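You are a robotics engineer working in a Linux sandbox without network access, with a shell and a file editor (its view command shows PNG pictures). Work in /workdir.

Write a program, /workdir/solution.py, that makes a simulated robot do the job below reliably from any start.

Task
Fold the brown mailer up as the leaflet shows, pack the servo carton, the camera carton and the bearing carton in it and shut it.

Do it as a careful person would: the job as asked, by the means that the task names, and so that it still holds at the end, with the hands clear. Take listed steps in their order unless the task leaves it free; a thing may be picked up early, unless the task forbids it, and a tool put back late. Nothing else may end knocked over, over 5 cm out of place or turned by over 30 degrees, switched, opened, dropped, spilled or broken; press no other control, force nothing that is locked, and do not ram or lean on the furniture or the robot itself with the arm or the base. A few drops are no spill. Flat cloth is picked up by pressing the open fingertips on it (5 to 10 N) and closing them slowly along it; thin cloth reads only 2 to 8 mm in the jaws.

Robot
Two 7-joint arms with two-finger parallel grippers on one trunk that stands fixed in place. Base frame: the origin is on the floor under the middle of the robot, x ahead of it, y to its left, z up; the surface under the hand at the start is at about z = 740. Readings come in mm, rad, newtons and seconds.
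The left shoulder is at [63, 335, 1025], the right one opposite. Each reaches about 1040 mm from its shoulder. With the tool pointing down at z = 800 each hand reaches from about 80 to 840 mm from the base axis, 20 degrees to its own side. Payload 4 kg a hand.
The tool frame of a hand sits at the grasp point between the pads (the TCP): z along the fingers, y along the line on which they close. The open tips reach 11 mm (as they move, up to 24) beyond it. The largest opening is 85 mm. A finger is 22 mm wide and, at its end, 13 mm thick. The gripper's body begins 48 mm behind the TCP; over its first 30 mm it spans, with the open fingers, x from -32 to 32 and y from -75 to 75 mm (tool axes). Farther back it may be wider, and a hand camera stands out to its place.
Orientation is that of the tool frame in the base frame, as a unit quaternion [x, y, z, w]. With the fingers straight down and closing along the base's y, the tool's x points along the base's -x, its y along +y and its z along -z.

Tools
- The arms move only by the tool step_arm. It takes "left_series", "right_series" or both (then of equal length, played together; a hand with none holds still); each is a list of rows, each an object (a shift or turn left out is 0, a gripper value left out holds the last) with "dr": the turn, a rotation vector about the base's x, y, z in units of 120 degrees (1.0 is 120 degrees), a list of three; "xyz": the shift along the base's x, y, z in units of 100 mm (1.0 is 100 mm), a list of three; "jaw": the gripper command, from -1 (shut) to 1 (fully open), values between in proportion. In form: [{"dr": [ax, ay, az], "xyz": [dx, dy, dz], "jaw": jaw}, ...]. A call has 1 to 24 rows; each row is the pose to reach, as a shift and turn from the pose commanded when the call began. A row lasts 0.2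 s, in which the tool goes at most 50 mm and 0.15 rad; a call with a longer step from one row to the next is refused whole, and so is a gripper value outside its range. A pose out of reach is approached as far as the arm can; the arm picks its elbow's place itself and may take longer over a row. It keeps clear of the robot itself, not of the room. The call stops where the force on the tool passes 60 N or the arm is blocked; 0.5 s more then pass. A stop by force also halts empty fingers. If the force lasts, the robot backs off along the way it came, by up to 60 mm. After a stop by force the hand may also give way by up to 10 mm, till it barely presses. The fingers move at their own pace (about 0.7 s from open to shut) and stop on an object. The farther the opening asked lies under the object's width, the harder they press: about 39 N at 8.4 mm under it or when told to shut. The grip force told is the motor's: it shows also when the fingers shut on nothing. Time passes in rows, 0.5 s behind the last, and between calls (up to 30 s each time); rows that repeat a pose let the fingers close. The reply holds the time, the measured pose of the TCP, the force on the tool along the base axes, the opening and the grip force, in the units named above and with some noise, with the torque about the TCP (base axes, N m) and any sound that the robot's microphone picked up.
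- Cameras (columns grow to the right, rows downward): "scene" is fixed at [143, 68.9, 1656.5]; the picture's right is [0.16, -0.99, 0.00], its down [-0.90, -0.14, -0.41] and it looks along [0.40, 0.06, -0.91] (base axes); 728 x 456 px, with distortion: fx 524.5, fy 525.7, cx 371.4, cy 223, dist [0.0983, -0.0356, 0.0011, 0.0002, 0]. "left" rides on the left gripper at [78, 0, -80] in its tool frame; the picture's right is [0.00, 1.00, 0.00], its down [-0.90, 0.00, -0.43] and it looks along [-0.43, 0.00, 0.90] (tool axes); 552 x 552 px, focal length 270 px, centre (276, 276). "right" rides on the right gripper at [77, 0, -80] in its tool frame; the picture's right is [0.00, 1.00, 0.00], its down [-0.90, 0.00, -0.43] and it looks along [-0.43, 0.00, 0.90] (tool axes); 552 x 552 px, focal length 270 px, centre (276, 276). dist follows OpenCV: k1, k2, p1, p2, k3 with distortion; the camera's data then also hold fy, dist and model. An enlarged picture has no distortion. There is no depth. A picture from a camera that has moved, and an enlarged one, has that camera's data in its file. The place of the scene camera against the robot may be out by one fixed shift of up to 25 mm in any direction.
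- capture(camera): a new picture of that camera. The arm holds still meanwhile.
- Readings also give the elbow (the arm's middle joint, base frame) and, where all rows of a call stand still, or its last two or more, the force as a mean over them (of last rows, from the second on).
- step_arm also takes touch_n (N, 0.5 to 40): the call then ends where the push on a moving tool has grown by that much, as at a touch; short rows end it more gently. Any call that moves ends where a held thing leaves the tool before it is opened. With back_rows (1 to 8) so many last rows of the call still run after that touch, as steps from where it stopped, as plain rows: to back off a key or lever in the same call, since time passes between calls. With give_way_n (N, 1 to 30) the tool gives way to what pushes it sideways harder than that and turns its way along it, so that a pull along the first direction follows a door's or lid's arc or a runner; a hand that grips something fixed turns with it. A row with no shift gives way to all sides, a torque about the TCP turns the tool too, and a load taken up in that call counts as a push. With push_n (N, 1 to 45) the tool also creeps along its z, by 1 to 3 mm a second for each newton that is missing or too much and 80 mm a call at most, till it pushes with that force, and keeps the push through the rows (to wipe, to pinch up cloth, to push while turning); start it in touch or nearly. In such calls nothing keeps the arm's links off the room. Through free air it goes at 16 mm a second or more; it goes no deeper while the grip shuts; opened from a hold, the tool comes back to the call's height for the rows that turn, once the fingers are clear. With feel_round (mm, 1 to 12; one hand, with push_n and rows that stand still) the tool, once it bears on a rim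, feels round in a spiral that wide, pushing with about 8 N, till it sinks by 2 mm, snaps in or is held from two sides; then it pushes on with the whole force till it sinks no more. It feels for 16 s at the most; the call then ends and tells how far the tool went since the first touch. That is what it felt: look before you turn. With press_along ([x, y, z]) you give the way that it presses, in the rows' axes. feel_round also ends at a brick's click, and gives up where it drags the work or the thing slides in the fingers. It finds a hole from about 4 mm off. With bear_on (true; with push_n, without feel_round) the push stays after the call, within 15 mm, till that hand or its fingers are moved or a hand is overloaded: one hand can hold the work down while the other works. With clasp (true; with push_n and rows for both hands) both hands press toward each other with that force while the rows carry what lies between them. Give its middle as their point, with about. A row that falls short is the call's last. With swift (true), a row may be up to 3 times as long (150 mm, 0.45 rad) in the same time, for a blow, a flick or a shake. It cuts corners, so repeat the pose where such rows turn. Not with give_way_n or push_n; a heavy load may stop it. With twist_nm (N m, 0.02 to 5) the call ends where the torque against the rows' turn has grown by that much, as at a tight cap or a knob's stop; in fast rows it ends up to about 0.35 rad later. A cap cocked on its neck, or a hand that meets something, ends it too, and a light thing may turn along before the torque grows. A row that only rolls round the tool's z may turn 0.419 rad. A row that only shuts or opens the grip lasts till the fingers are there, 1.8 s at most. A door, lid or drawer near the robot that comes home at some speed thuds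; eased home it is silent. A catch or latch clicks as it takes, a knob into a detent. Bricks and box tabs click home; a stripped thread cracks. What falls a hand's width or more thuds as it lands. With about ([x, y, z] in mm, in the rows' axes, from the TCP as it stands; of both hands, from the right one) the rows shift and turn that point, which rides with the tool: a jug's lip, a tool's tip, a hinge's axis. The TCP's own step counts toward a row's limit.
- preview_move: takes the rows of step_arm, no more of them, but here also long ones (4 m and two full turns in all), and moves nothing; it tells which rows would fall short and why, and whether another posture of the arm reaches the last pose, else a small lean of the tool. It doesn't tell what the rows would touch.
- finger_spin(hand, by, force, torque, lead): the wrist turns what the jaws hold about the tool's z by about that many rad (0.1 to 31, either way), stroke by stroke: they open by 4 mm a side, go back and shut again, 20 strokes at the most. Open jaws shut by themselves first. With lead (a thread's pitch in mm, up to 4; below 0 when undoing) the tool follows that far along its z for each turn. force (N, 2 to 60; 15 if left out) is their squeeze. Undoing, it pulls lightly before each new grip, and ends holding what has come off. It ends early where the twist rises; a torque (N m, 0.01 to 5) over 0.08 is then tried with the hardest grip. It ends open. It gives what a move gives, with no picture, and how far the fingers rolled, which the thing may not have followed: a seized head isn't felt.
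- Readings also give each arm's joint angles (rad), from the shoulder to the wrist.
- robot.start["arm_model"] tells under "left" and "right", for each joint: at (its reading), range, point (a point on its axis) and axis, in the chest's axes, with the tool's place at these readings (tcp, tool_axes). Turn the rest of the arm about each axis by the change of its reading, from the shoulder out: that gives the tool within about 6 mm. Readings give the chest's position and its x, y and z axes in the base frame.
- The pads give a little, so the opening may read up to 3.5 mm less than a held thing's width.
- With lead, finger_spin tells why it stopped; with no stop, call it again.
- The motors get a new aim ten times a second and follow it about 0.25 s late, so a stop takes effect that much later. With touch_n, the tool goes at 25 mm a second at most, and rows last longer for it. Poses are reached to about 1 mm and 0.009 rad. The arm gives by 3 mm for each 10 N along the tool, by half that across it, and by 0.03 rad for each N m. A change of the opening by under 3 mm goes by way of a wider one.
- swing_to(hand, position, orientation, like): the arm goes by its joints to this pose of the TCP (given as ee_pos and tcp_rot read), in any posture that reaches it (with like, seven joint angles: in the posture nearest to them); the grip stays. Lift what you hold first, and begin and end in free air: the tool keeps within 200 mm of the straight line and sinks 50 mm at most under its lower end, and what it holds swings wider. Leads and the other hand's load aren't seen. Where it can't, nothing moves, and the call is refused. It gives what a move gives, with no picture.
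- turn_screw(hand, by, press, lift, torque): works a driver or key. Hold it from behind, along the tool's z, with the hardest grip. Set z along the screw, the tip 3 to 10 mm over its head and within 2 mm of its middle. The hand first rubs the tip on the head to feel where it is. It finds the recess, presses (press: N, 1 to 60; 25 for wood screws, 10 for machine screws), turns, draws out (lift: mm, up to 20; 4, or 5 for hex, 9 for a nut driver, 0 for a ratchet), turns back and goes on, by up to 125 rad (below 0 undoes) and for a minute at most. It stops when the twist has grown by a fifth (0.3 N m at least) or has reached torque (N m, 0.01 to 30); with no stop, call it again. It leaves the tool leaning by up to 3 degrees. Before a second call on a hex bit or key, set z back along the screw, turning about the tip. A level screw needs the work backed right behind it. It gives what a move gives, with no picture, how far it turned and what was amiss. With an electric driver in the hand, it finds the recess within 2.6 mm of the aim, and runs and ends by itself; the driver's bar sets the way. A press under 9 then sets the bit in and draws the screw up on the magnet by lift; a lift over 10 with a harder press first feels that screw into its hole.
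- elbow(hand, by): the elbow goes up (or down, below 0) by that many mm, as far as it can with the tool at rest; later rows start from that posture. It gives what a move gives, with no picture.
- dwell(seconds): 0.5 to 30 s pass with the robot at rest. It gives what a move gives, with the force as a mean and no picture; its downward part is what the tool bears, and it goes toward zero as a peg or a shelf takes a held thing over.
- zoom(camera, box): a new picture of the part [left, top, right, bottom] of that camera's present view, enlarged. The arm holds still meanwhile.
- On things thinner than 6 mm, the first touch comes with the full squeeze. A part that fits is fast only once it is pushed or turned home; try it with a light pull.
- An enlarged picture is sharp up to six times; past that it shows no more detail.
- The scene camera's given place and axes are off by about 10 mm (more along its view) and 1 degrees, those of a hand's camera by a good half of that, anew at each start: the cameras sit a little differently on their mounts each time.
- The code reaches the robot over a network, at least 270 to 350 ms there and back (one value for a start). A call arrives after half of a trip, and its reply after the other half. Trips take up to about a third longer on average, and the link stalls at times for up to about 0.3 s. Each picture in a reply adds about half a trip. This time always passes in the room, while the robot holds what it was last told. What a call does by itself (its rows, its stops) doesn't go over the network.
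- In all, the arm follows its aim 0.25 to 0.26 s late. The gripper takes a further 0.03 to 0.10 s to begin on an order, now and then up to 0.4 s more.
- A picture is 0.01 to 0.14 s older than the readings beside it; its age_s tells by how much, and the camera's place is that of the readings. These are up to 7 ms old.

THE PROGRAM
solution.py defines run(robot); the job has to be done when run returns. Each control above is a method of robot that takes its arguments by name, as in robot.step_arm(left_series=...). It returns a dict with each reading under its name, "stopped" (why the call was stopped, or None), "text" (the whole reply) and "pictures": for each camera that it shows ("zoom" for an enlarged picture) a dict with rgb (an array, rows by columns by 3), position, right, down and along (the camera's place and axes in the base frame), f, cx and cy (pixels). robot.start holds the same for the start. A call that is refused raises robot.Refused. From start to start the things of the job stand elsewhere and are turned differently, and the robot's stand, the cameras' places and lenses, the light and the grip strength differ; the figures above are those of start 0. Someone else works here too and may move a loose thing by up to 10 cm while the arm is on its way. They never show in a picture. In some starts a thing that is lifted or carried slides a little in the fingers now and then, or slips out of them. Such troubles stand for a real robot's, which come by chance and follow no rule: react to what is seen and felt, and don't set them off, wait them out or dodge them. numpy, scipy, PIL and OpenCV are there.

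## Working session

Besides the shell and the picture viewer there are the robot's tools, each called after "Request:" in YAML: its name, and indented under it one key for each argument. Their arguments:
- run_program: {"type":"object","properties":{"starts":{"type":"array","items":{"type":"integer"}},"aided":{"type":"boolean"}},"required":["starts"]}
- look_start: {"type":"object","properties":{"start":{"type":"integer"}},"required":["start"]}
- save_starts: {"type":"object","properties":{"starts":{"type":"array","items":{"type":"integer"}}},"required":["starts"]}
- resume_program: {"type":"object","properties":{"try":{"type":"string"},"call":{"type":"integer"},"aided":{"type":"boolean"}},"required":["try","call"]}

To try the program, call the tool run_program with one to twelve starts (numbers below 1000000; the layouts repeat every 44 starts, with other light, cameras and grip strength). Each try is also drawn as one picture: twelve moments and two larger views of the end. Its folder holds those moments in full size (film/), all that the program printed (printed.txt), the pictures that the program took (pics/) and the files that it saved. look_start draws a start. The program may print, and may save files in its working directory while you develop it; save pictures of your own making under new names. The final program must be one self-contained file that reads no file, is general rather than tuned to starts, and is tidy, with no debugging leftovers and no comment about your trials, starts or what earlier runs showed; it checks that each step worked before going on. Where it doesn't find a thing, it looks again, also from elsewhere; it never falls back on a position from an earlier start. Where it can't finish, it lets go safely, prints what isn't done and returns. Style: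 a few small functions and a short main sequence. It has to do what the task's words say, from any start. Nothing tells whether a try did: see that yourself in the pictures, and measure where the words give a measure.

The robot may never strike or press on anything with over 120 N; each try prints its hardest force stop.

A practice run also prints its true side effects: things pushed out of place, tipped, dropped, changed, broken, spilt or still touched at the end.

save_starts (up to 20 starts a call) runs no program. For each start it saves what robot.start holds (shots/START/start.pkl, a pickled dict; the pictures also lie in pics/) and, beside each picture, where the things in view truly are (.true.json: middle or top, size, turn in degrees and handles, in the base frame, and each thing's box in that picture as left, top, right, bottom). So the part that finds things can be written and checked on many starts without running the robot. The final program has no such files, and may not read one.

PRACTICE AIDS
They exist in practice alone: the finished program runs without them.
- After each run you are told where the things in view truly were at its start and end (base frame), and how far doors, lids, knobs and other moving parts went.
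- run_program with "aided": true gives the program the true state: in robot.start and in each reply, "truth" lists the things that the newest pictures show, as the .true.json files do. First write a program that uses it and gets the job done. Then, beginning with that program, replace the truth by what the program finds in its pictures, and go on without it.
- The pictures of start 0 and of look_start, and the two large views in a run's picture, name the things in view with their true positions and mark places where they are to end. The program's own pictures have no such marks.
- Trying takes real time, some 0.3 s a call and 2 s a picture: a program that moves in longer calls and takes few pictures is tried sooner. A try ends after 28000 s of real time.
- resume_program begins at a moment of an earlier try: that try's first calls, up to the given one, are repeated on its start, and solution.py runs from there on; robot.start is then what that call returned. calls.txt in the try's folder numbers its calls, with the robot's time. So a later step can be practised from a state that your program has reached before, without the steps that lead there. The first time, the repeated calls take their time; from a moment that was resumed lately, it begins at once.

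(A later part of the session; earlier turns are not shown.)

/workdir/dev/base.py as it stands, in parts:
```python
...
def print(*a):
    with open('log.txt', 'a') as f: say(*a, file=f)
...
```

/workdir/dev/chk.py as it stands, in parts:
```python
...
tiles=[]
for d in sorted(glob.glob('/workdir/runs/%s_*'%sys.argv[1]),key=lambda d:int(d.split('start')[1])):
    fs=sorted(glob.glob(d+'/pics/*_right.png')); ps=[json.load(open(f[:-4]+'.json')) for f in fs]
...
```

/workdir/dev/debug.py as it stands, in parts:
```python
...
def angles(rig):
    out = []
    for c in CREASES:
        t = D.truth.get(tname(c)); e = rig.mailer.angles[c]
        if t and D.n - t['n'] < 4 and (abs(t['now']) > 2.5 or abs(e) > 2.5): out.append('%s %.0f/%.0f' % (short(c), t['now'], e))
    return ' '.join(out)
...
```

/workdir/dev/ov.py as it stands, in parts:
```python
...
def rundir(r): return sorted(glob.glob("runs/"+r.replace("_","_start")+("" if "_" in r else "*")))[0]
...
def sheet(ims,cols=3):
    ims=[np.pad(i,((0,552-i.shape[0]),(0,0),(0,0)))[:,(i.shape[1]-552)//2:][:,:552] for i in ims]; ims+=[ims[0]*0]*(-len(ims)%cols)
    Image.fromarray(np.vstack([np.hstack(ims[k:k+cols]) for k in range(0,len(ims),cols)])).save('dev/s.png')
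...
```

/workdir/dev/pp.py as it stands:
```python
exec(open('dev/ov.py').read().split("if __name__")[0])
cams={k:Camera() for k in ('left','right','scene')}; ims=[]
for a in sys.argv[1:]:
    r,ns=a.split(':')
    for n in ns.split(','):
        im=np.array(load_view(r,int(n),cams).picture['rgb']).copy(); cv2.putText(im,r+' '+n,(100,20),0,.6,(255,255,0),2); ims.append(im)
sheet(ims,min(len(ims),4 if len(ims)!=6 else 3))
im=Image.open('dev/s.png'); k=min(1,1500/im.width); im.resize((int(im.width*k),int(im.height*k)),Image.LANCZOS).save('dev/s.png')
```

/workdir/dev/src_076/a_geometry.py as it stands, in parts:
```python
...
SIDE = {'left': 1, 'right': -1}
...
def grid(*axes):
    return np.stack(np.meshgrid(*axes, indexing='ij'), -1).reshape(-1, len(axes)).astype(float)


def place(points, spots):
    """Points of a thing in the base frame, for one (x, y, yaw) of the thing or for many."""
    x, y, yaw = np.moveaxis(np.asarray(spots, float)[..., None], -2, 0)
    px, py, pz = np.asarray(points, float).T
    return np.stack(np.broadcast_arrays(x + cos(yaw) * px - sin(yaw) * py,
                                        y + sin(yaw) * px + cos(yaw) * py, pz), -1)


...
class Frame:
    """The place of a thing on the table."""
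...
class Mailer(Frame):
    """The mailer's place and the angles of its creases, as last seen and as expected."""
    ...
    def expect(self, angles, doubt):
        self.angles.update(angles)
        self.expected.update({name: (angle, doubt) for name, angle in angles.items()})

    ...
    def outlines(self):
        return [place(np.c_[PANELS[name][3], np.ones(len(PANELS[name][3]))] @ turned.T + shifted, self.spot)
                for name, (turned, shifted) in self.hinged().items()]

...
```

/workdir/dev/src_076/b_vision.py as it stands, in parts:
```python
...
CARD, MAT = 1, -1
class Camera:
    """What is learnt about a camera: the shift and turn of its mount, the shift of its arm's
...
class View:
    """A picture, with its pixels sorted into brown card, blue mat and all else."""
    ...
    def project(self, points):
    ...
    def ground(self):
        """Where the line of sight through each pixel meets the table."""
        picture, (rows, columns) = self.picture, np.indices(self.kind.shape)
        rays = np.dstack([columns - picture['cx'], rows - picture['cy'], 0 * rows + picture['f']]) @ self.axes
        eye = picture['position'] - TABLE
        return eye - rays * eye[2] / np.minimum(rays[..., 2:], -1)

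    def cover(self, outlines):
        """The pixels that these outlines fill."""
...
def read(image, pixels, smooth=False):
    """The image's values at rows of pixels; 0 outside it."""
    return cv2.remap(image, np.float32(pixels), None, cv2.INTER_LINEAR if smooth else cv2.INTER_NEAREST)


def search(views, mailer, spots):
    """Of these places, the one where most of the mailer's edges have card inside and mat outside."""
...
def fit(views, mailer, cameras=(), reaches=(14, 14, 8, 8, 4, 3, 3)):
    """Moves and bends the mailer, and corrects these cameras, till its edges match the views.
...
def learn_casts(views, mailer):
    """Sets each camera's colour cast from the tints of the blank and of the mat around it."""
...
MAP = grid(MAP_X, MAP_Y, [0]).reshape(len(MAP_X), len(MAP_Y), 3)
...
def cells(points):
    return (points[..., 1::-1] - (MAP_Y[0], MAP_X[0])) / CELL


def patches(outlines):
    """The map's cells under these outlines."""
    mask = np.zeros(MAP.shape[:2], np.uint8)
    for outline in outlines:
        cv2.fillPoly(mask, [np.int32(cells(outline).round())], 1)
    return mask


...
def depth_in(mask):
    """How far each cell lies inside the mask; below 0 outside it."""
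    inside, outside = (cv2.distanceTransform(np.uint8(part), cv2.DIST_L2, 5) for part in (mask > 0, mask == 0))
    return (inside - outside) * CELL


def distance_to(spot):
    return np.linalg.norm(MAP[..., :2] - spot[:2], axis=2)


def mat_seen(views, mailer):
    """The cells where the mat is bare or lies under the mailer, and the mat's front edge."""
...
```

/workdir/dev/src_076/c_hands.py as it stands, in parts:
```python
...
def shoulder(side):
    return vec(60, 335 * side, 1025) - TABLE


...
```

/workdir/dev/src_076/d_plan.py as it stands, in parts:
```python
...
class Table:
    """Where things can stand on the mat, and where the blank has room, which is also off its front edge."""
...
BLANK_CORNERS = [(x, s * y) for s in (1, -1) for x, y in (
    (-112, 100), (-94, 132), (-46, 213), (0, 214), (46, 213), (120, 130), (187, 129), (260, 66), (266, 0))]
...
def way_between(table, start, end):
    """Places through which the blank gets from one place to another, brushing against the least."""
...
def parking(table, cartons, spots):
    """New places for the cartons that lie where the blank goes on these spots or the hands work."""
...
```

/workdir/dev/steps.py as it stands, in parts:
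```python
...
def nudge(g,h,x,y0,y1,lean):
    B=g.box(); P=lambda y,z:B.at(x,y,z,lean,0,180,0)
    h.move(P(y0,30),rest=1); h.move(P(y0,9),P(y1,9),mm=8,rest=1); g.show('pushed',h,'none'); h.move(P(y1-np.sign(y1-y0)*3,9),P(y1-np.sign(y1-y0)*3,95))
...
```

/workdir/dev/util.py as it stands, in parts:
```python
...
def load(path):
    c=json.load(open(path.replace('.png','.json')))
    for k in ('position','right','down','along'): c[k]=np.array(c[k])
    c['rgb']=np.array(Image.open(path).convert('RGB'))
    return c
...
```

View /workdir/runs/078_start483/film.png

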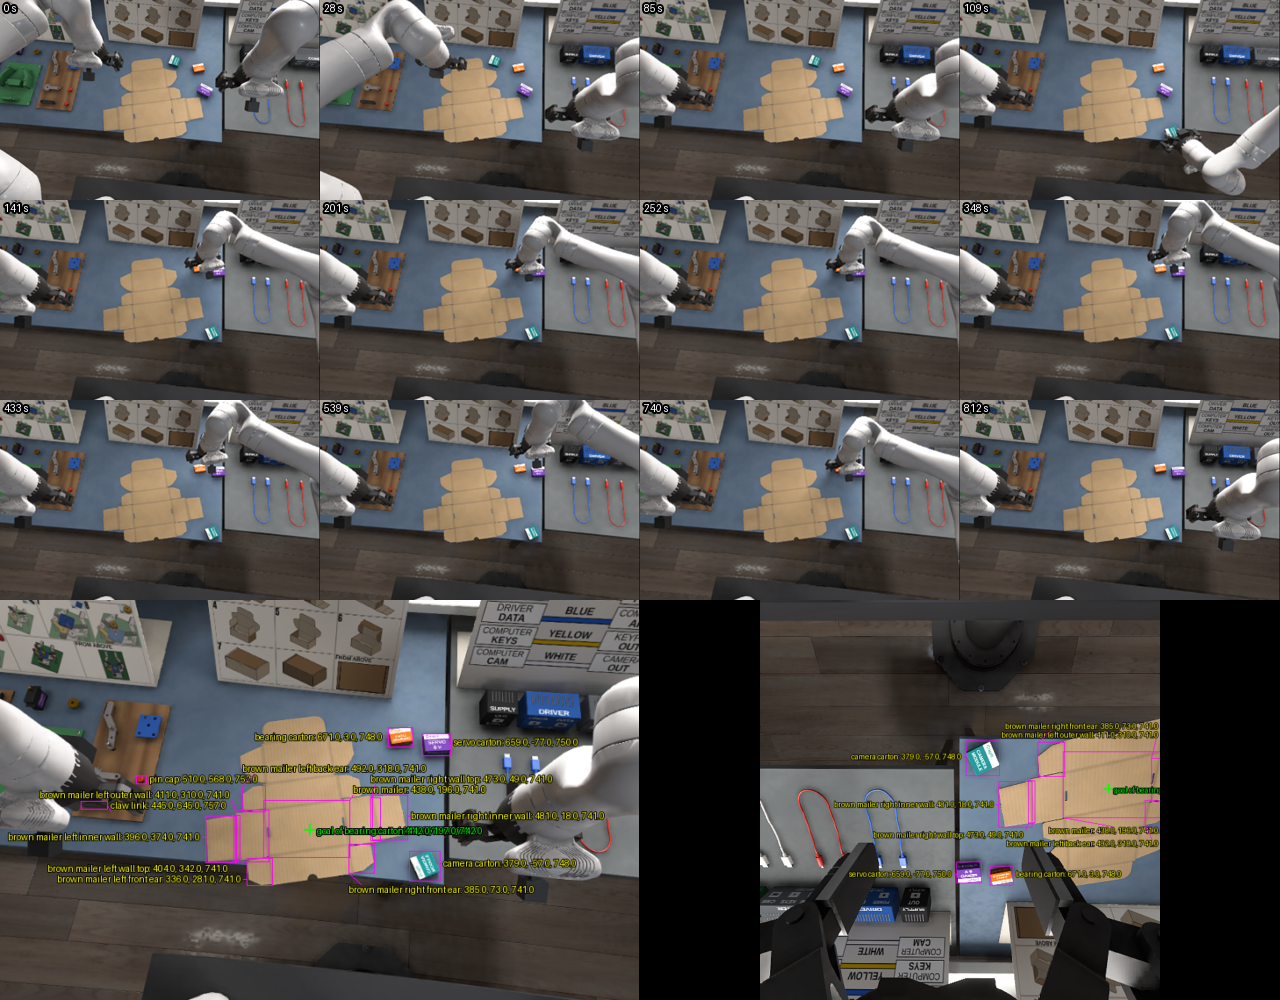

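```bash
cd /workdir; cat dev/ov.py; cat dev/t_survey.py; ls runs/078_start483/pics | grep png | head -20; head -c 600 runs/078_start483/calls.txt
```

```text
import sys,time,pickle,glob,os,json,zlib
exec(''.join(open(f).read() for f in sorted(glob.glob('dev/src/[abcd]_*.py'))))
from PIL import Image
np.set_printoptions(precision=1,suppress=True,linewidth=200)
def rundir(r): return sorted(glob.glob("runs/"+r.replace("_","_start")+("" if "_" in r else "*")))[0]
def load_state(r,k):
    n,s=pickle.loads(zlib.decompress(open(rundir(r)+'/state%02d.pk'%k,'rb').read())); cams={}
    for name,(e,c) in s['cams'].items(): cams[name]=Camera(); cams[name].error,cams[name].cast=e,c
    m=Mailer(*s['m'][0],s['m'][1]); m.expected=s["m"][2]; return n,cams,m,s
def load_view(r,n,cams):
    caps=[int(l.split()[0]) for l in open(rundir(r)+'/calls.txt') if l.split()[-1] in('capture','zoom')]; fs=sorted(f for f in glob.glob(rundir(r)+'/pics/*.png') if '/000_' not in f); fs=dict(zip(caps[::-1],fs[::-1]))
    f=fs[n]; p=json.load(open(f[:-4]+'.json')); p['rgb']=np.array(Image.open(f).convert('RGB'))
    for k in ('position','right','down','along'): p[k]=np.array(p[k])
    return View(p,cams[f.split('_')[-1][:-4]])
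def draw(v,m,reach=4,dim=True):
    im=np.array(v.picture['rgb']).copy(); k=v.kind
    if dim: im[k==0]=im[k==0]//2+np.uint8([0,30,0])
    f,way,seen,noise,n=match_edges(v,m,reach); px=v.project(place(m.rim(),m.spot))
    for p in px:
        if abs(p).max()<2000: cv2.circle(im,(int(round(p[0])),int(round(p[1]))),0,(255,255,255),-1)
    for p in px[f]: cv2.circle(im,(int(round(p[0])),int(round(p[1]))),1,(255,0,0),-1)
    return im
def sheet(ims,cols=3):
    ims=[np.pad(i,((0,552-i.shape[0]),(0,0),(0,0)))[:,(i.shape[1]-552)//2:][:,:552] for i in ims]; ims+=[ims[0]*0]*(-len(ims)%cols)
    Image.fromarray(np.vstack([np.hstack(ims[k:k+cols]) for k in range(0,len(ims),cols)])).save('dev/s.png')
if __name__=='__main__':
    r=sys.argv[1]; ims=[]
    for a in sys.argv[2:]:
        n,k=map(int,a.split(':')); _,cams,m,s=load_state(r,k); v=load_view(r,n,cams); ims.append(draw(v,m))
    sheet(ims)
import pickle
def run(robot):
    rig=Rig(robot); pics=[]
    home=lambda h: pose(360,130+h.side*290,280,0,0,180,85)
    for h in (rig.left,rig.right): h.swing(home(h)); print(np.round(h.reading('joint angles'),2))
    for h in (rig.left,rig.right):
        s=h.side
        for q in (home(h),pose(400,130,280,0,0,180,85),pose(400,130,130,0,0,180,85),pose(420,130+s*150,140,0,s*25,180,85),pose(400,130-s*60,200,0,0,-90*s,85),pose(520,130+s*150,220,0,0,0,85),pose(500,130-s*30,150,0,0,0,85),pose(400,130,280,0,0,180,85)):
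            h.move(q,rest=1); pics.append((h.name,rig.view(h.name).picture)); print((h.measured()-q).round(1).tolist()[:6] if abs(wrap(h.measured()-q)).max()>4 else '',end='')
        pics.append((h.name,rig.view(h.name).picture))
        h.move(home(h))
    pickle.dump(pics,open('survey.pkl','wb'))
000_left.png
000_right.png
000_scene.png
004_scene.png
006_left.png
011_left.png
016_left.png
022_right.png
028_right.png
033_right.png
040_right.png
042_right.png
044_right.png
047_right.png
049_right.png
066_right.png
068_right.png
082_right.png
084_right.png
100_right.png
1 2.7 s swing_to
2 7.5 s swing_to
3 8.0 s capture
4 10.5 s step_arm
5 11.0 s capture
6 12.8 s step_arm
7 19.7 s swing_to
8 22.5 s step_arm
9 22.9 s capture
10 24.3 s step_arm
11 28.2 s step_arm
12 30.6 s swing_to
13 30.9 s capture
14 32.5 s step_arm
15 43.9 s swing_to
16 46.2 s step_arm
17 48.3 s step_arm
18 48.8 s capture
19 50.5 s step_arm
20 54.5 s step_arm
21 56.1 s swing_to
22 56.5 s capture
23 58.0 s step_arm
24 62.0 s step_arm
25 63.9 s swing_to
26 64.3 s capture
27 65.9 s step_arm
28 75.6 s swing_to
29 77.5 s step_arm
30 84.8 s step_arm
31 85.2 s capture
32 86.7 s step_arm
33 87.1 s ca
```

```bash
cd /workdir; ls runs/078_start460/pics | grep png | tail -32 | tr '\n' ' '; python3 dev/pp.py 078_460:590,591,632,633,758,759
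```

```text
521_right.png 530_right.png 535_right.png 539_right.png 546_left.png 555_left.png 556_scene.png 565_left.png 568_left.png 574_right.png 590_right.png 591_scene.png 607_left.png 610_left.png 617_right.png 632_right.png 633_scene.png 649_left.png 652_left.png 658_right.png 674_right.png 675_scene.png 691_left.png 694_left.png 700_right.png 716_right.png 717_scene.png 733_left.png 736_left.png 742_right.png 758_right.png 759_scene.png Traceback (most recent call last):
  File "/workdir/dev/pp.py", line 6, in <module>
    im=np.array(load_view(r,int(n),cams).picture['rgb']).copy(); cv2.putText(im,r+' '+n,(100,20),0,.6,(255,255,0),2); ims.append(im)
                ~~~~~~~~~^^^^^^^^^^^^^^^
  File "<string>", line 12, in load_view
KeyError: 590
```

```bash
cd /workdir; cat > dev/off.py <<'E'
exec(open('dev/ov.py').read().split("if __name__")[0])
def files(r): return sorted(f for f in glob.glob(rundir(r)+'/pics/*.png') if '/000_' not in f)
def vf(f,cams):
    p=json.load(open(f[:-4]+'.json')); p['rgb']=np.array(Image.open(f).convert('RGB'))
    for k in ('position','right','down','along'): p[k]=np.array(p[k])
    return View(p,cams[f.split('_')[-1][:-4]])
def vn(r,n,cams): return vf(glob.glob(rundir(r)+'/pics/%03d_*.png'%n)[0],cams)
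def surveyed(r):
    cams={k:Camera() for k in ('left','right','scene')}; views=[vf(f,cams) for f in files(r)[:7]]
    m=Mailer(0,0,0); m.spot=search(views[0:1]+views[2::3],m,grid(range(220, 660, 12), range(-100, 420, 12), range(-180, 180, 6)))
    fit(views,m,list(cams.values()),(24, 20, 14, 14, 8, 8, 4, 3, 3)); learn_casts(views,m)
    return cams,m,Table(*mat_seen(views,m))
E
cat > /tmp/a.py <<'E'
exec(open('dev/off.py').read())
cams,m,t=surveyed('078_460'); print(m.spot,[c.cast for c in cams.values()])
ims=[]
for a,b in ((590,591),(758,759)):
    M=Mailer(474,123,6); 
    lock={f'{s} {n}':v for s in SIDE for n,v in {'front ear': 90, 'back ear': 90, 'outer': 90, 'ridge': 85, 'inner': 95}.items()}|{'front':86,'back':85}
    M.expect(lock,.8); M.expect({'lid':2,'left wing':90,'right wing':0},4); M.expect({'tuck':58},5)
    vs=[vn('078_460',a,cams),vn('078_460',b,cams)]
    print(fit(vs[:1],M),M.spot,{k:round(M.angles[k]) for k in ('tuck','lid','back','left wing')})
    sq=np.ones((7,7),np.uint8)
    for v in vs:
        ev=cv2.erode(v.kind,sq).clip(0,1)*(read(t.support,cells(v.ground()))>15)+cv2.dilate(v.kind,sq).clip(-1,0)
        print([int((ev*v.cover(Mailer(*M.spot,M.angles|{'tuck':g}).outlines())).sum()) for g in range(2,67,10)])
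        im=np.array(v.picture['rgb']).copy()
        im[ev>0]=im[ev>0]//2+np.uint8([120,0,0]); im[ev<0]=im[ev<0]//2+np.uint8([0,0,120])
        for g,c in ((58,(0,255,0)),(2,(255,255,0))):
            o=Mailer(*M.spot,M.angles|{'tuck':g}).outlines()[4]; cv2.polylines(im,[np.int32(v.project(o))],True,c,1)
        ims.append(im)
    ims.append(np.array(vs[0].picture['rgb']))
sheet(ims,3)
E
python3 /tmp/a.py
```

```text
[354.2 101.1  34. ] [np.float32(-0.014462948), np.float32(-0.041272324), np.float32(-0.03705271)]
(np.float64(0.8541666666666666), np.float64(0.6870962835249307)) [467.1 124.6   7.5] {'tuck': 50, 'lid': 2, 'back': 85, 'left wing': 87}
[26819, 26094, 24765, 23856, 24078, 24352, 24303]
[6371, 6356, 6238, 5863, 5845, 5845, 5845]
(np.float64(0.860655737704918), np.float64(0.6503040987693463)) [474.5 121.6   6.3] {'tuck': 59, 'lid': 1, 'back': 84, 'left wing': 92}
[27796, 27534, 26598, 25222, 25319, 25600, 25712]
[6073, 6076, 6070, 5990, 5926, 5926, 5926]
```

View /workdir/dev/s.png

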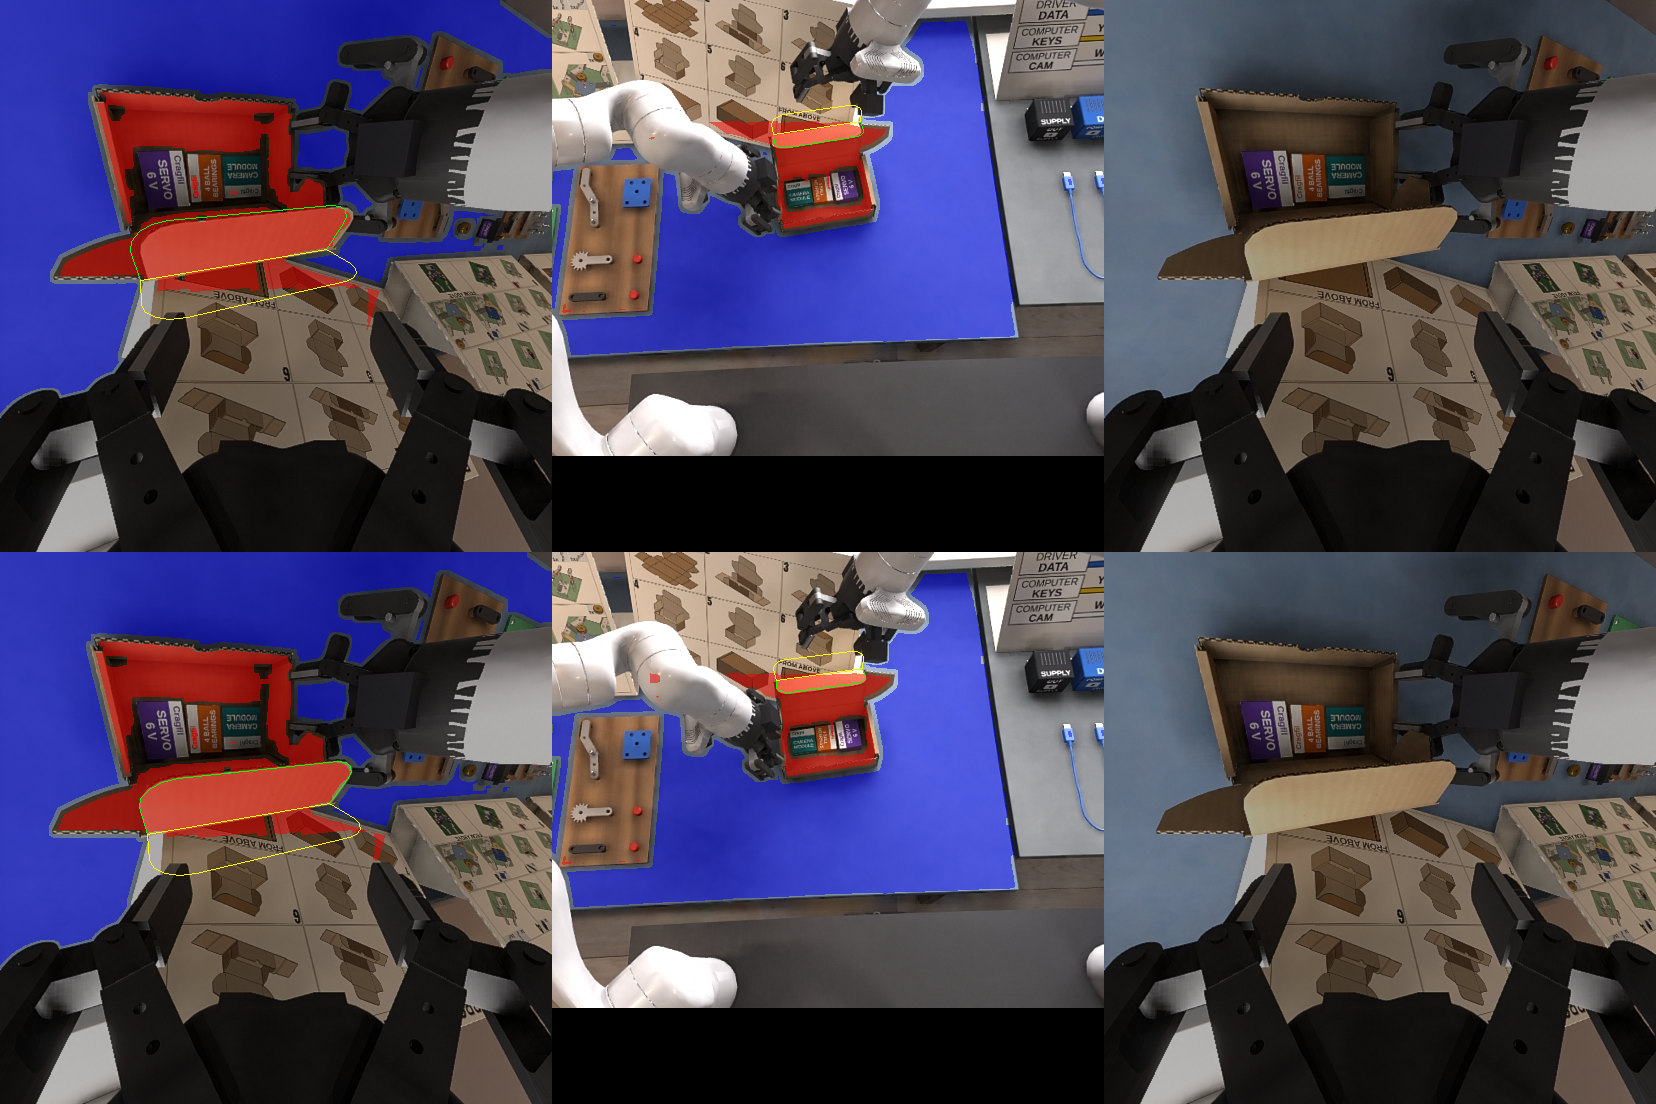

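```bash
cd /workdir; cat > /tmp/a.py <<'E'
exec(open('dev/off.py').read())
ims=[]
for r in ('078_460','078_483'):
    cams={k:Camera() for k in ('left','right','scene')}; views=[vf(f,cams) for f in files(r)[:7]]
    m=Mailer(0,0,0); m.spot=search(views[0:1]+views[2::3],m,grid(range(220, 660, 12), range(-100, 420, 12), range(-180, 180, 6)))
    fit(views,m,list(cams.values()),(24, 20, 14, 14, 8, 8, 4, 3, 3)); learn_casts(views,m)
    mat,front=mat_seen(views,m); t=Table(mat,front)
    sq=np.ones((5,5),np.uint8)
    per=np.array([cv2.morphologyEx(np.uint8(read(v.kind, v.project(MAP)) == MAT), cv2.MORPH_OPEN, sq) for v in views])
    im=np.zeros(mat.shape+(3,),np.uint8); im[t.mat>0]=(90,0,0); im[mat>0]=(90,90,0); im[(mat>0)&(per.max(0)>0)]=(0,0,120); im[(mat>0)&(per.sum(0)>1)]=(0,60,200)
    im=cv2.resize(im,None,fx=4,fy=4,interpolation=0)
    for sp,c in ((m.spot,(255,255,255)),(t.back_place,(0,255,0)),(t.sides_place,(255,0,255))):
        b=np.array([(x, y, 0) for x, y in BLANK_CORNERS[:9] + BLANK_CORNERS[:8:-1]]); cv2.polylines(im,[np.int32(cells(place(b,sp))*4)],True,c,1)
    print(r,m.spot,t.back_place,t.sides_place,front)
    if r=='078_483':
        ways=[way_between(t,*e) for e in ((m.spot,t.back_place),(t.back_place,t.sides_place))]
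        for cs in ({'servo':(563,-21),'camera':(697,122),'bearing':(671,11)},{'servo':(659,-77),'camera':(379,-57),'bearing':(671,3)}):
            cs={k:Frame(*v,0) for k,v in cs.items()}; print(parking(t,cs,np.vstack(ways)))
        spots=np.vstack(ways); blank=b
        hands = (place(grid((-170, -110), (-50, 50), [0])[[0, 1, 3, 2]], spots[0]), place(grid((-100, 100), (-245, 245), [0])[[0, 1, 3, 2]], spots[-1]))
        clear = -depth_in(patches([*place(blank, spots), *hands]))
        reach = np.linalg.norm(MAP + (0, 0, 345) - shoulder(-1), axis=2)
        ease = np.min([clear - 40, t.support - 28, 700 - reach, reach - 280, MAP[..., 0] - 230], 0)
        e=cv2.resize(np.float32(ease),None,fx=4,fy=4,interpolation=0); im[e>0]=(0,200,0); im[e>12]=(150,255,150)
        for k,c in cs.items():
            i=distance_to(c.spot).argmin(); print(k,clear.flat[i]-40,t.support.flat[i]-28,700-reach.flat[i]); cv2.circle(im,tuple(np.int32(cells(c.spot)*4)),20,(255,255,0),1)
    ims.append(im[::-1,::-1])
Image.fromarray(np.hstack(ims)).resize((1500,555)).save('dev/s.png')
E
python3 /tmp/a.py
```

```text
078_460 [354.2 101.1  34. ] [390. 130.  40.] [460. 130.   8.] 195
078_483 [437.7 196.2  13.5] [430. 180.  15.] [485. 185.  12.] 345
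{'camera': array([380., -55.,   0.]), 'servo': array([660., -75.,   0.]), 'bearing': array([670.,   5.,   0.])}
{'bearing': array([670.,   5.,   0.])}
servo 6.953499 7.0 43.34179362471991
camera 12.953499 12.0 270.5817889283222
bearing 1.968998 82.90698 -0.9279563550022658
```

View /workdir/dev/s.png

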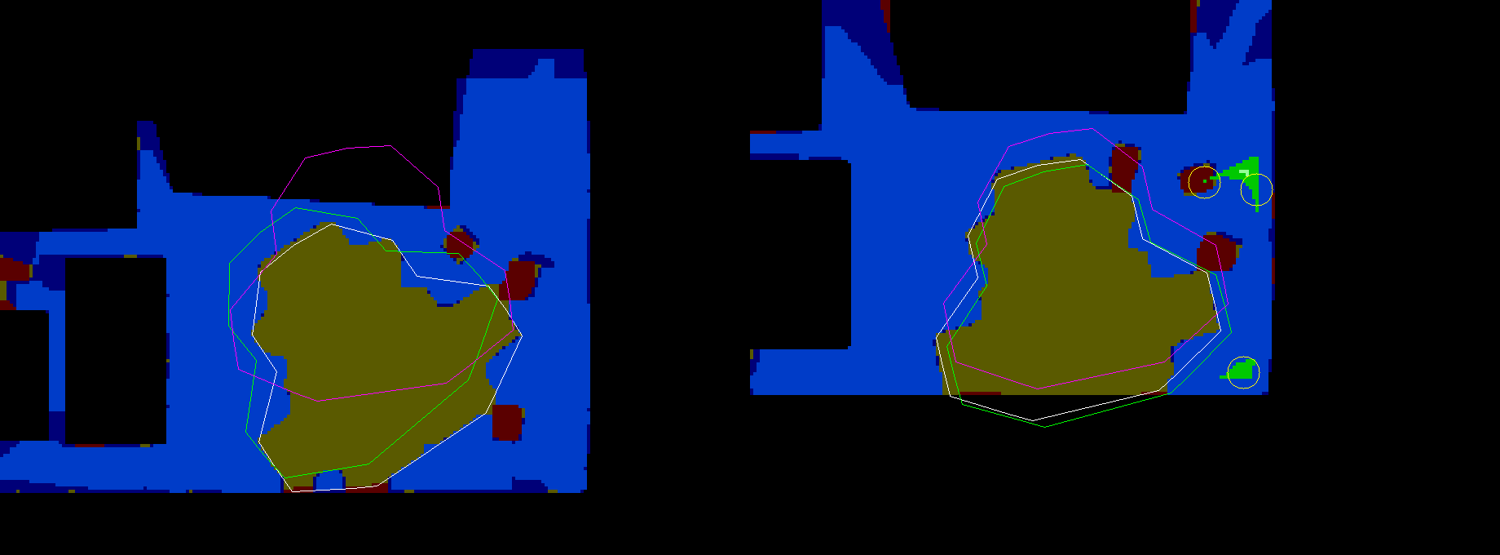

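```bash
cd /workdir; cat > /tmp/a.py <<'E'
from PIL import Image, ImageDraw
import glob
fs=sorted(glob.glob('runs/078_start460/pics/*_scene.png')); print([f[-13:-10] for f in fs])
sel=[fs[i] for i in (1,2,3,4,5,6,len(fs)-7,len(fs)-6,len(fs)-1)]
S=Image.new('RGB',(1500,3*313))
for k,f in enumerate(sel):
    im=Image.open(f).convert('RGB').resize((500,313)); ImageDraw.Draw(im).text((5,295),f[-13:-10],fill=(255,255,0)); S.paste(im,(k%3*500,k//3*313))
S.save('dev/s.png')
E
python3 /tmp/a.py
```

```text
['000', '004', '118', '141', '182', '207', '244', '257', '278', '289', '301', '312', '324', '346', '359', '388', '424', '556', '591', '633', '675', '717', '759']
```

View /workdir/dev/s.png

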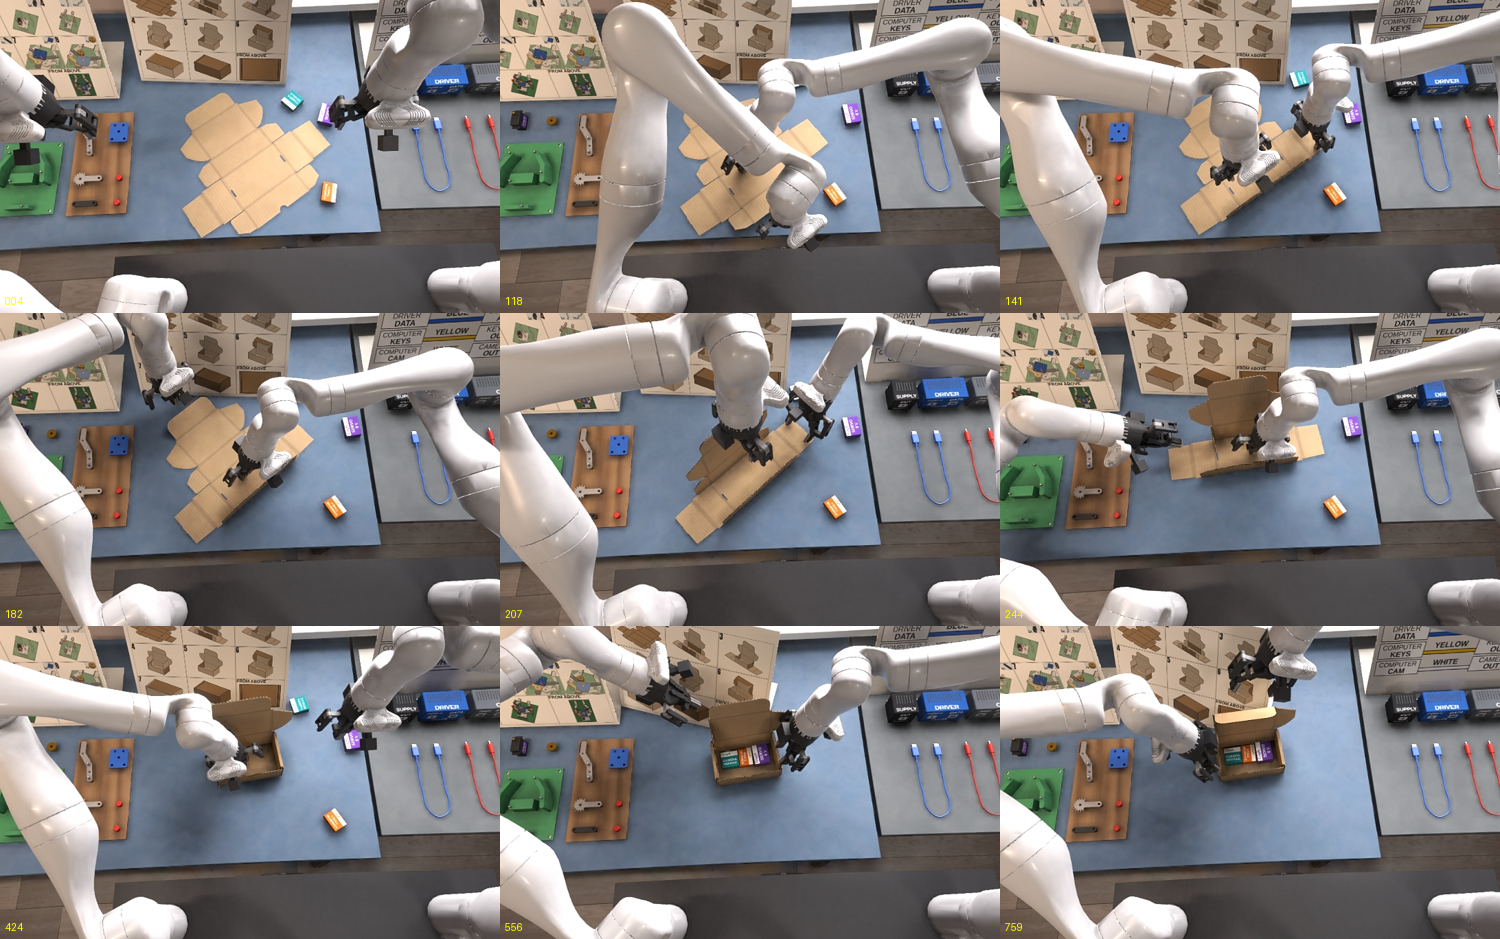

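```bash
cd /workdir; ls runs/078_start460/pics/*.png | sed 's/.*\///' | awk -F_ '$1>=424 && $1<=575' | tr '\n' ' '; ls runs/078_start460/film; cat > /tmp/a.py <<'E'
from PIL import Image, ImageDraw
import glob
sel=[glob.glob('runs/078_start460/pics/%d_*.png'%n)[0] for n in (521,530,535,539,546,555,565,574)]
S=Image.new('RGB',(1500,750))
for k,f in enumerate(sel):
    im=Image.open(f).convert('RGB').resize((375,375)); ImageDraw.Draw(im).text((5,5),f.split('/')[-1],fill=(255,255,0)); S.paste(im,(k%4*375,k//4*375))
S.save('dev/s.png')
E
python3 /tmp/a.py
```

```text
424_scene.png 429_right.png 431_right.png 441_right.png 451_right.png 453_right.png 464_right.png 468_right.png 470_right.png 483_right.png 493_right.png 495_right.png 505_right.png 509_right.png 511_right.png 521_right.png 530_right.png 535_right.png 539_right.png 546_left.png 555_left.png 556_scene.png 565_left.png 568_left.png 574_right.png 00_0s.png
01_60s.png
02_137s.png
03_220s.png
04_336s.png
05_490s.png
06_664s.png
07_786s.png
08_966s.png
09_1163s.png
10_1480s.png
11_1673s.png
```

View /workdir/dev/s.png

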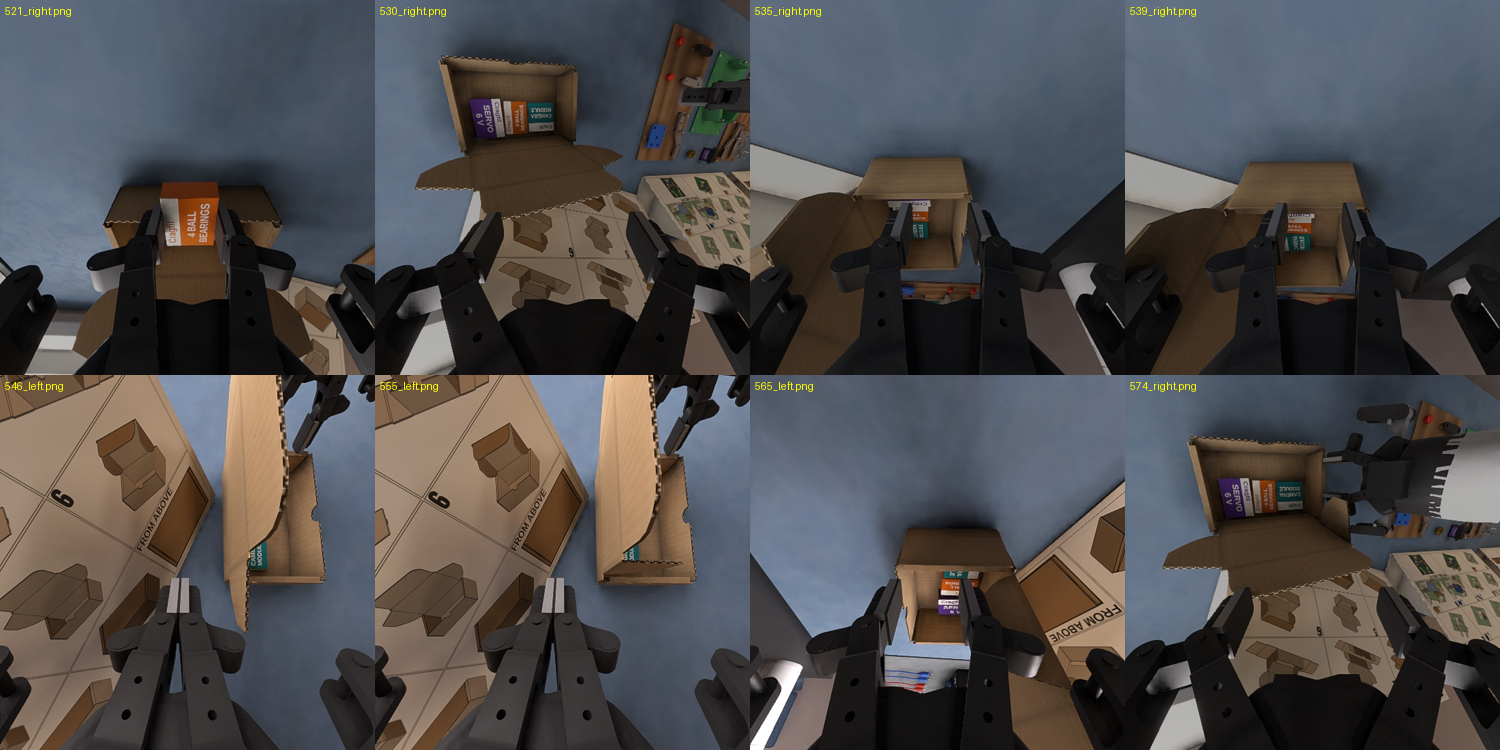

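```bash
cd /workdir; cat > /tmp/a.py <<'E'
from PIL import Image, ImageDraw
import glob,json,numpy as np
for n in (424,429,431,441,451,453,464,468,470,483,493,495,505,509,511,521,530):
    j=json.load(open(glob.glob('runs/078_start460/pics/%d_*.json'%n)[0])); print(n,np.round(j['position']),end='; ')
sel=[glob.glob('runs/078_start460/pics/%d_*.png'%n)[0] for n in (451,464,493,505)]+['runs/078_start460/film/%s.png'%n for n in ('07_786s','08_966s','09_1163s','10_1480s')]
S=Image.new('RGB',(1500,375+235))
for k,f in enumerate(sel):
    im=Image.open(f).convert('RGB').resize((375,375 if k<4 else 235)); ImageDraw.Draw(im).text((5,5),f.split('/')[-1],fill=(255,255,0)); S.paste(im,(k%4*375,k//4*375))
S.save('dev/s.png')
E
python3 /tmp/a.py; sed -n '395,530p' runs/078_start460/calls.txt | awk '{printf "%s:%s:%s ", $1,$2,substr($4,1,4)}'
```

```text
424 [  71.  119. 1715.]; 429 [ 425. -172.  908.]; 431 [ 424. -175.  850.]; 441 [275.  91. 906.]; 451 [ 456.   70. 1073.]; 453 [ 456.   69. 1073.]; 464 [ 457.   68. 1072.]; 468 [ 661. -121.  898.]; 470 [ 663. -121.  845.]; 483 [270. 118. 904.]; 493 [ 456.   70. 1072.]; 495 [ 456.   71. 1072.]; 505 [ 457.   71. 1072.]; 509 [ 213. -140.  900.]; 511 [ 212. -141.  845.]; 521 [272. 101. 906.]; 530 [ 457.   69. 1073.]; 395:832.0:step 396:833.3:step 397:834.7:step 398:836.4:step 399:838.2:step 400:839.5:step 401:840.7:step 402:841.0:capt 403:843.4:step 404:844.8:step 405:846.8:step 406:848.2:step 407:849.5:step 408:850.9:step 409:852.8:step 410:854.6:step 411:856.9:swin 412:857.2:capt 413:858.9:step 414:859.3:capt 415:861.6:step 416:863.3:swin 417:865.1:step 418:866.6:step 419:868.8:step 420:871.1:step 421:872.9:step 422:874.9:step 423:876.8:step 424:877.1:capt 425:880.0:step 426:893.0:swin 427:895.4:step 428:895.7:capt 429:897.5:step 430:897.8:capt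 431:899.4:step 432:900.8:step 433:902.5:step 434:903.7:step 435:915.5:swin 436:918.5:step 437:920.1:swin 438:921.8:step 439:923.6:step 440:924.9:step 441:926.1:step 442:926.5:capt 443:928.8:step 444:930.1:step 445:931.9:step 446:933.4:step 447:934.6:step 448:936.0:step 449:937.9:step 450:939.8:step 451:941.7:swin 452:942.0:capt 453:943.6:step 454:944.0:capt 455:946.3:step 456:948.0:swin 457:949.9:step 458:951.3:step 459:953.6:step 460:955.0:step 461:956.9:step 462:958.7:step 463:960.6:step 464:960.9:capt 465:963.7:step 466:965.9:step 467:966.3:capt 468:968.0:step 469:968.3:capt 470:969.9:step 471:971.4:step 472:973.0:step 473:974.2:step 474:976.1:step 475:977.5:step 476:979.5:step 477:980.8:step 478:982.0:step 479:982.4:capt 480:984.7:step 481:985.9:step 482:987.8:step 483:989.2:step 484:990.5:step 485:991.9:step 486:993.8:step 487:995.6:step 488:996.0:capt 489:998.6:step 490:1012.6:swin 491:1014.0:step 492:1015.7:step 493:1016.0:capt 494:1017.6:step 495:1018.8:step 496:1019.2:capt 497:1020.6:step 498:1022.0:step 499:1024.0:step 500:1025.3:step 501:1029.3:step 502:1031.8:step 503:1032.1:capt 504:1035.0:step 505:1036.3:step 506:1042.0:step 507:1046.6:step 508:1047.9:dwel 509:1051.4:step 510:1053.2:step 511:1054.7:step 512:1055.0:capt 513:1055.5:capt 514:1057.6:step 515:1059.0:step 516:1073.8:swin 517:1075.4:step 518:1079.5:step 519:1093.5:swin 520:1095.1:step 521:1096.8:step 522:1097.1:capt 523:1098.7:step 524:1100.0:step 525:1100.3:capt 526:1101.7:step 527:1103.3:step 528:1105.3:step 529:1107.7:step 530:1110.5:step 
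```

View /workdir/dev/s.png

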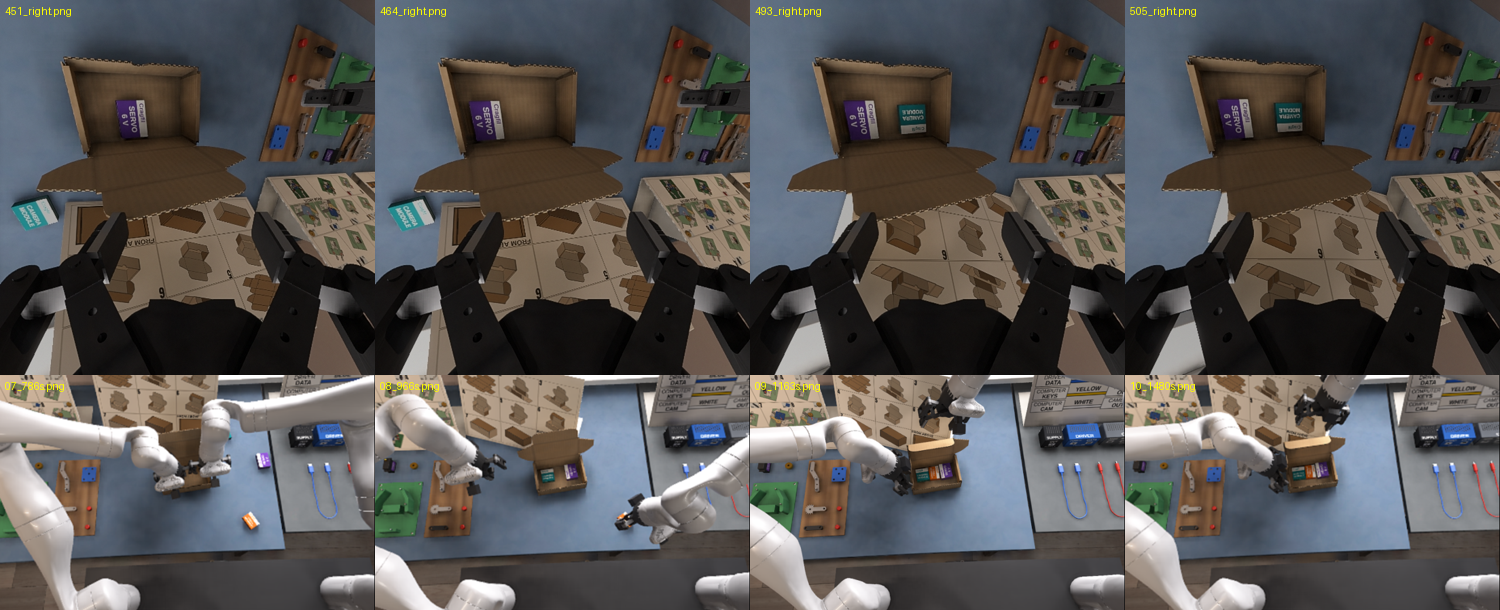

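```bash
cd /workdir; cat > /tmp/a.py <<'E'
from PIL import Image, ImageDraw
import glob,json,numpy as np
sel=[glob.glob('runs/078_start460/pics/%d_*.png'%n)[0] for n in (468,470,483)]
S=Image.new('RGB',(1500,500))
for k,f in enumerate(sel):
    j=json.load(open(f[:-3]+'json')); print(np.round(j['position']),np.round(j['along'],2),np.round(j['right'],2))
    im=Image.open(f).convert('RGB').resize((500,500)); ImageDraw.Draw(im).text((5,5),f.split('/')[-1],fill=(255,255,0)); S.paste(im,(k*500,0))
S.save('dev/s.png')
E
python3 /tmp/a.py; grep -h -o '"name": "leaflet"[^}]*}' -r shots/20/ | head -2; ls shots | head -50 | tr '\n' ' '
```

```text
[ 661. -121.  898.] [-0.14  0.62 -0.77] [-0.98 -0.22  0.  ]
[ 663. -121.  845.] [-0.15  0.62 -0.77] [-0.97 -0.24 -0.  ]
[270. 118. 904.] [ 0.63  0.08 -0.77] [-0.13  0.99 -0.01]
"name": "leaflet", "centre": [735.0, 215.0, 873.0], "size": [420.0, 193.0, 265.0], "yaw": -94.0, "tilt": 0, "foot_top_z": [740.0, 1005.0], "box": [288, -12, 482, 174]}
"name": "leaflet", "centre": [735.0, 215.0, 873.0], "size": [420.0, 193.0, 265.0], "yaw": -94.0, "tilt": 0, "foot_top_z": [740.0, 1005.0], "box": [440, 266, 552, 412]}
0 1 10 11 12 13 14 15 16 17 18 19 2 20 21 22 23 24 25 26 27 28 29 3 30 31 32 33 34 35 36 37 38 39 4 40 41 42 43 5 6 7 8 9 
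```

View /workdir/dev/s.png

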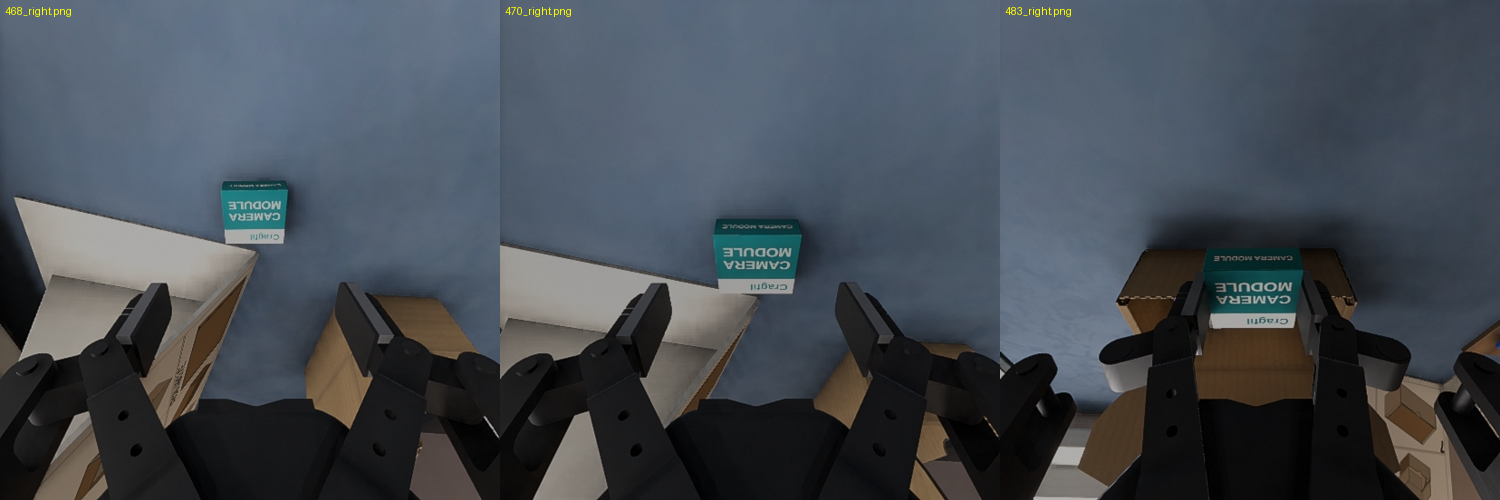

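```bash
cd /workdir; cat > dev/nudge.py <<'E'
exec(open('dev/off.py').read())
def leaflets(l):
    out={}
    for f in glob.glob('shots/%d/**/*.true.json'%l,recursive=True):
        j=json.load(open(f)); j=j if isinstance(j,list) else j.get('things',j.get('truth'))
        for t in j:
            if t['size'][2]>60 and 'mailer' not in t['name']: out[t['name']+str(t['centre'])]=t
    return list(out.values())
if __name__=='__main__':
  for R in sys.argv[1:]:
    for d in sorted(glob.glob('runs/%s_*'%R)):
        r=d[5:].replace('_start','_'); l=int(r[4:])%44
        cams={k:Camera() for k in ('left','right','scene')}; v=vf(files(r)[0],cams)
        a=np.float32(v.picture['rgb']).mean(2); b=np.array(Image.open(sorted(glob.glob(d+'/film/11*'))[0]).convert('RGB').resize(a.shape[::-1]),np.float32).mean(2)
        res=[]
        for t in leaflets(l):
            w,dp,h=t['size']; pts=place([(s*w*.45,-dp/2+k*dp/2,k*h) for s,k in ((-1,.03),(1,.03),(1,.45),(-1,.45))],(*t['centre'][:2],t['yaw']))
            mask=v.cover([pts])>0
            if mask.sum()<500: continue
            ha,hb=(x-cv2.GaussianBlur(x,(0,0),3) for x in (a,b))
            res.append('%s %.2f'%(t['name'][:14],np.corrcoef(ha[mask],hb[mask])[0,1]))
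        print(r,l,res)
E
python3 - <<'E'
import os; os.chdir('/workdir'); __name__='x'
exec(open('dev/nudge.py').read())
for l in (20,43,0): print([(t['name'],t['centre'],t['size'],t['yaw']) for t in leaflets(l)])
E
python3 dev/nudge.py 074 075 076 077 078
```

```text
Traceback (most recent call last):
  File "<stdin>", line 3, in <module>
  File "<string>", line 7, in leaflets
IndexError: list index out of range
Traceback (most recent call last):
  File "/workdir/dev/nudge.py", line 16, in <module>
    for t in leaflets(l):
             ~~~~~~~~^^^
  File "/workdir/dev/nudge.py", line 7, in leaflets
    if t['size'][2]>60 and 'mailer' not in t['name']: out[t['name']+str(t['centre'])]=t
       ~~~~~~~~~^^^
IndexError: list index out of range
```

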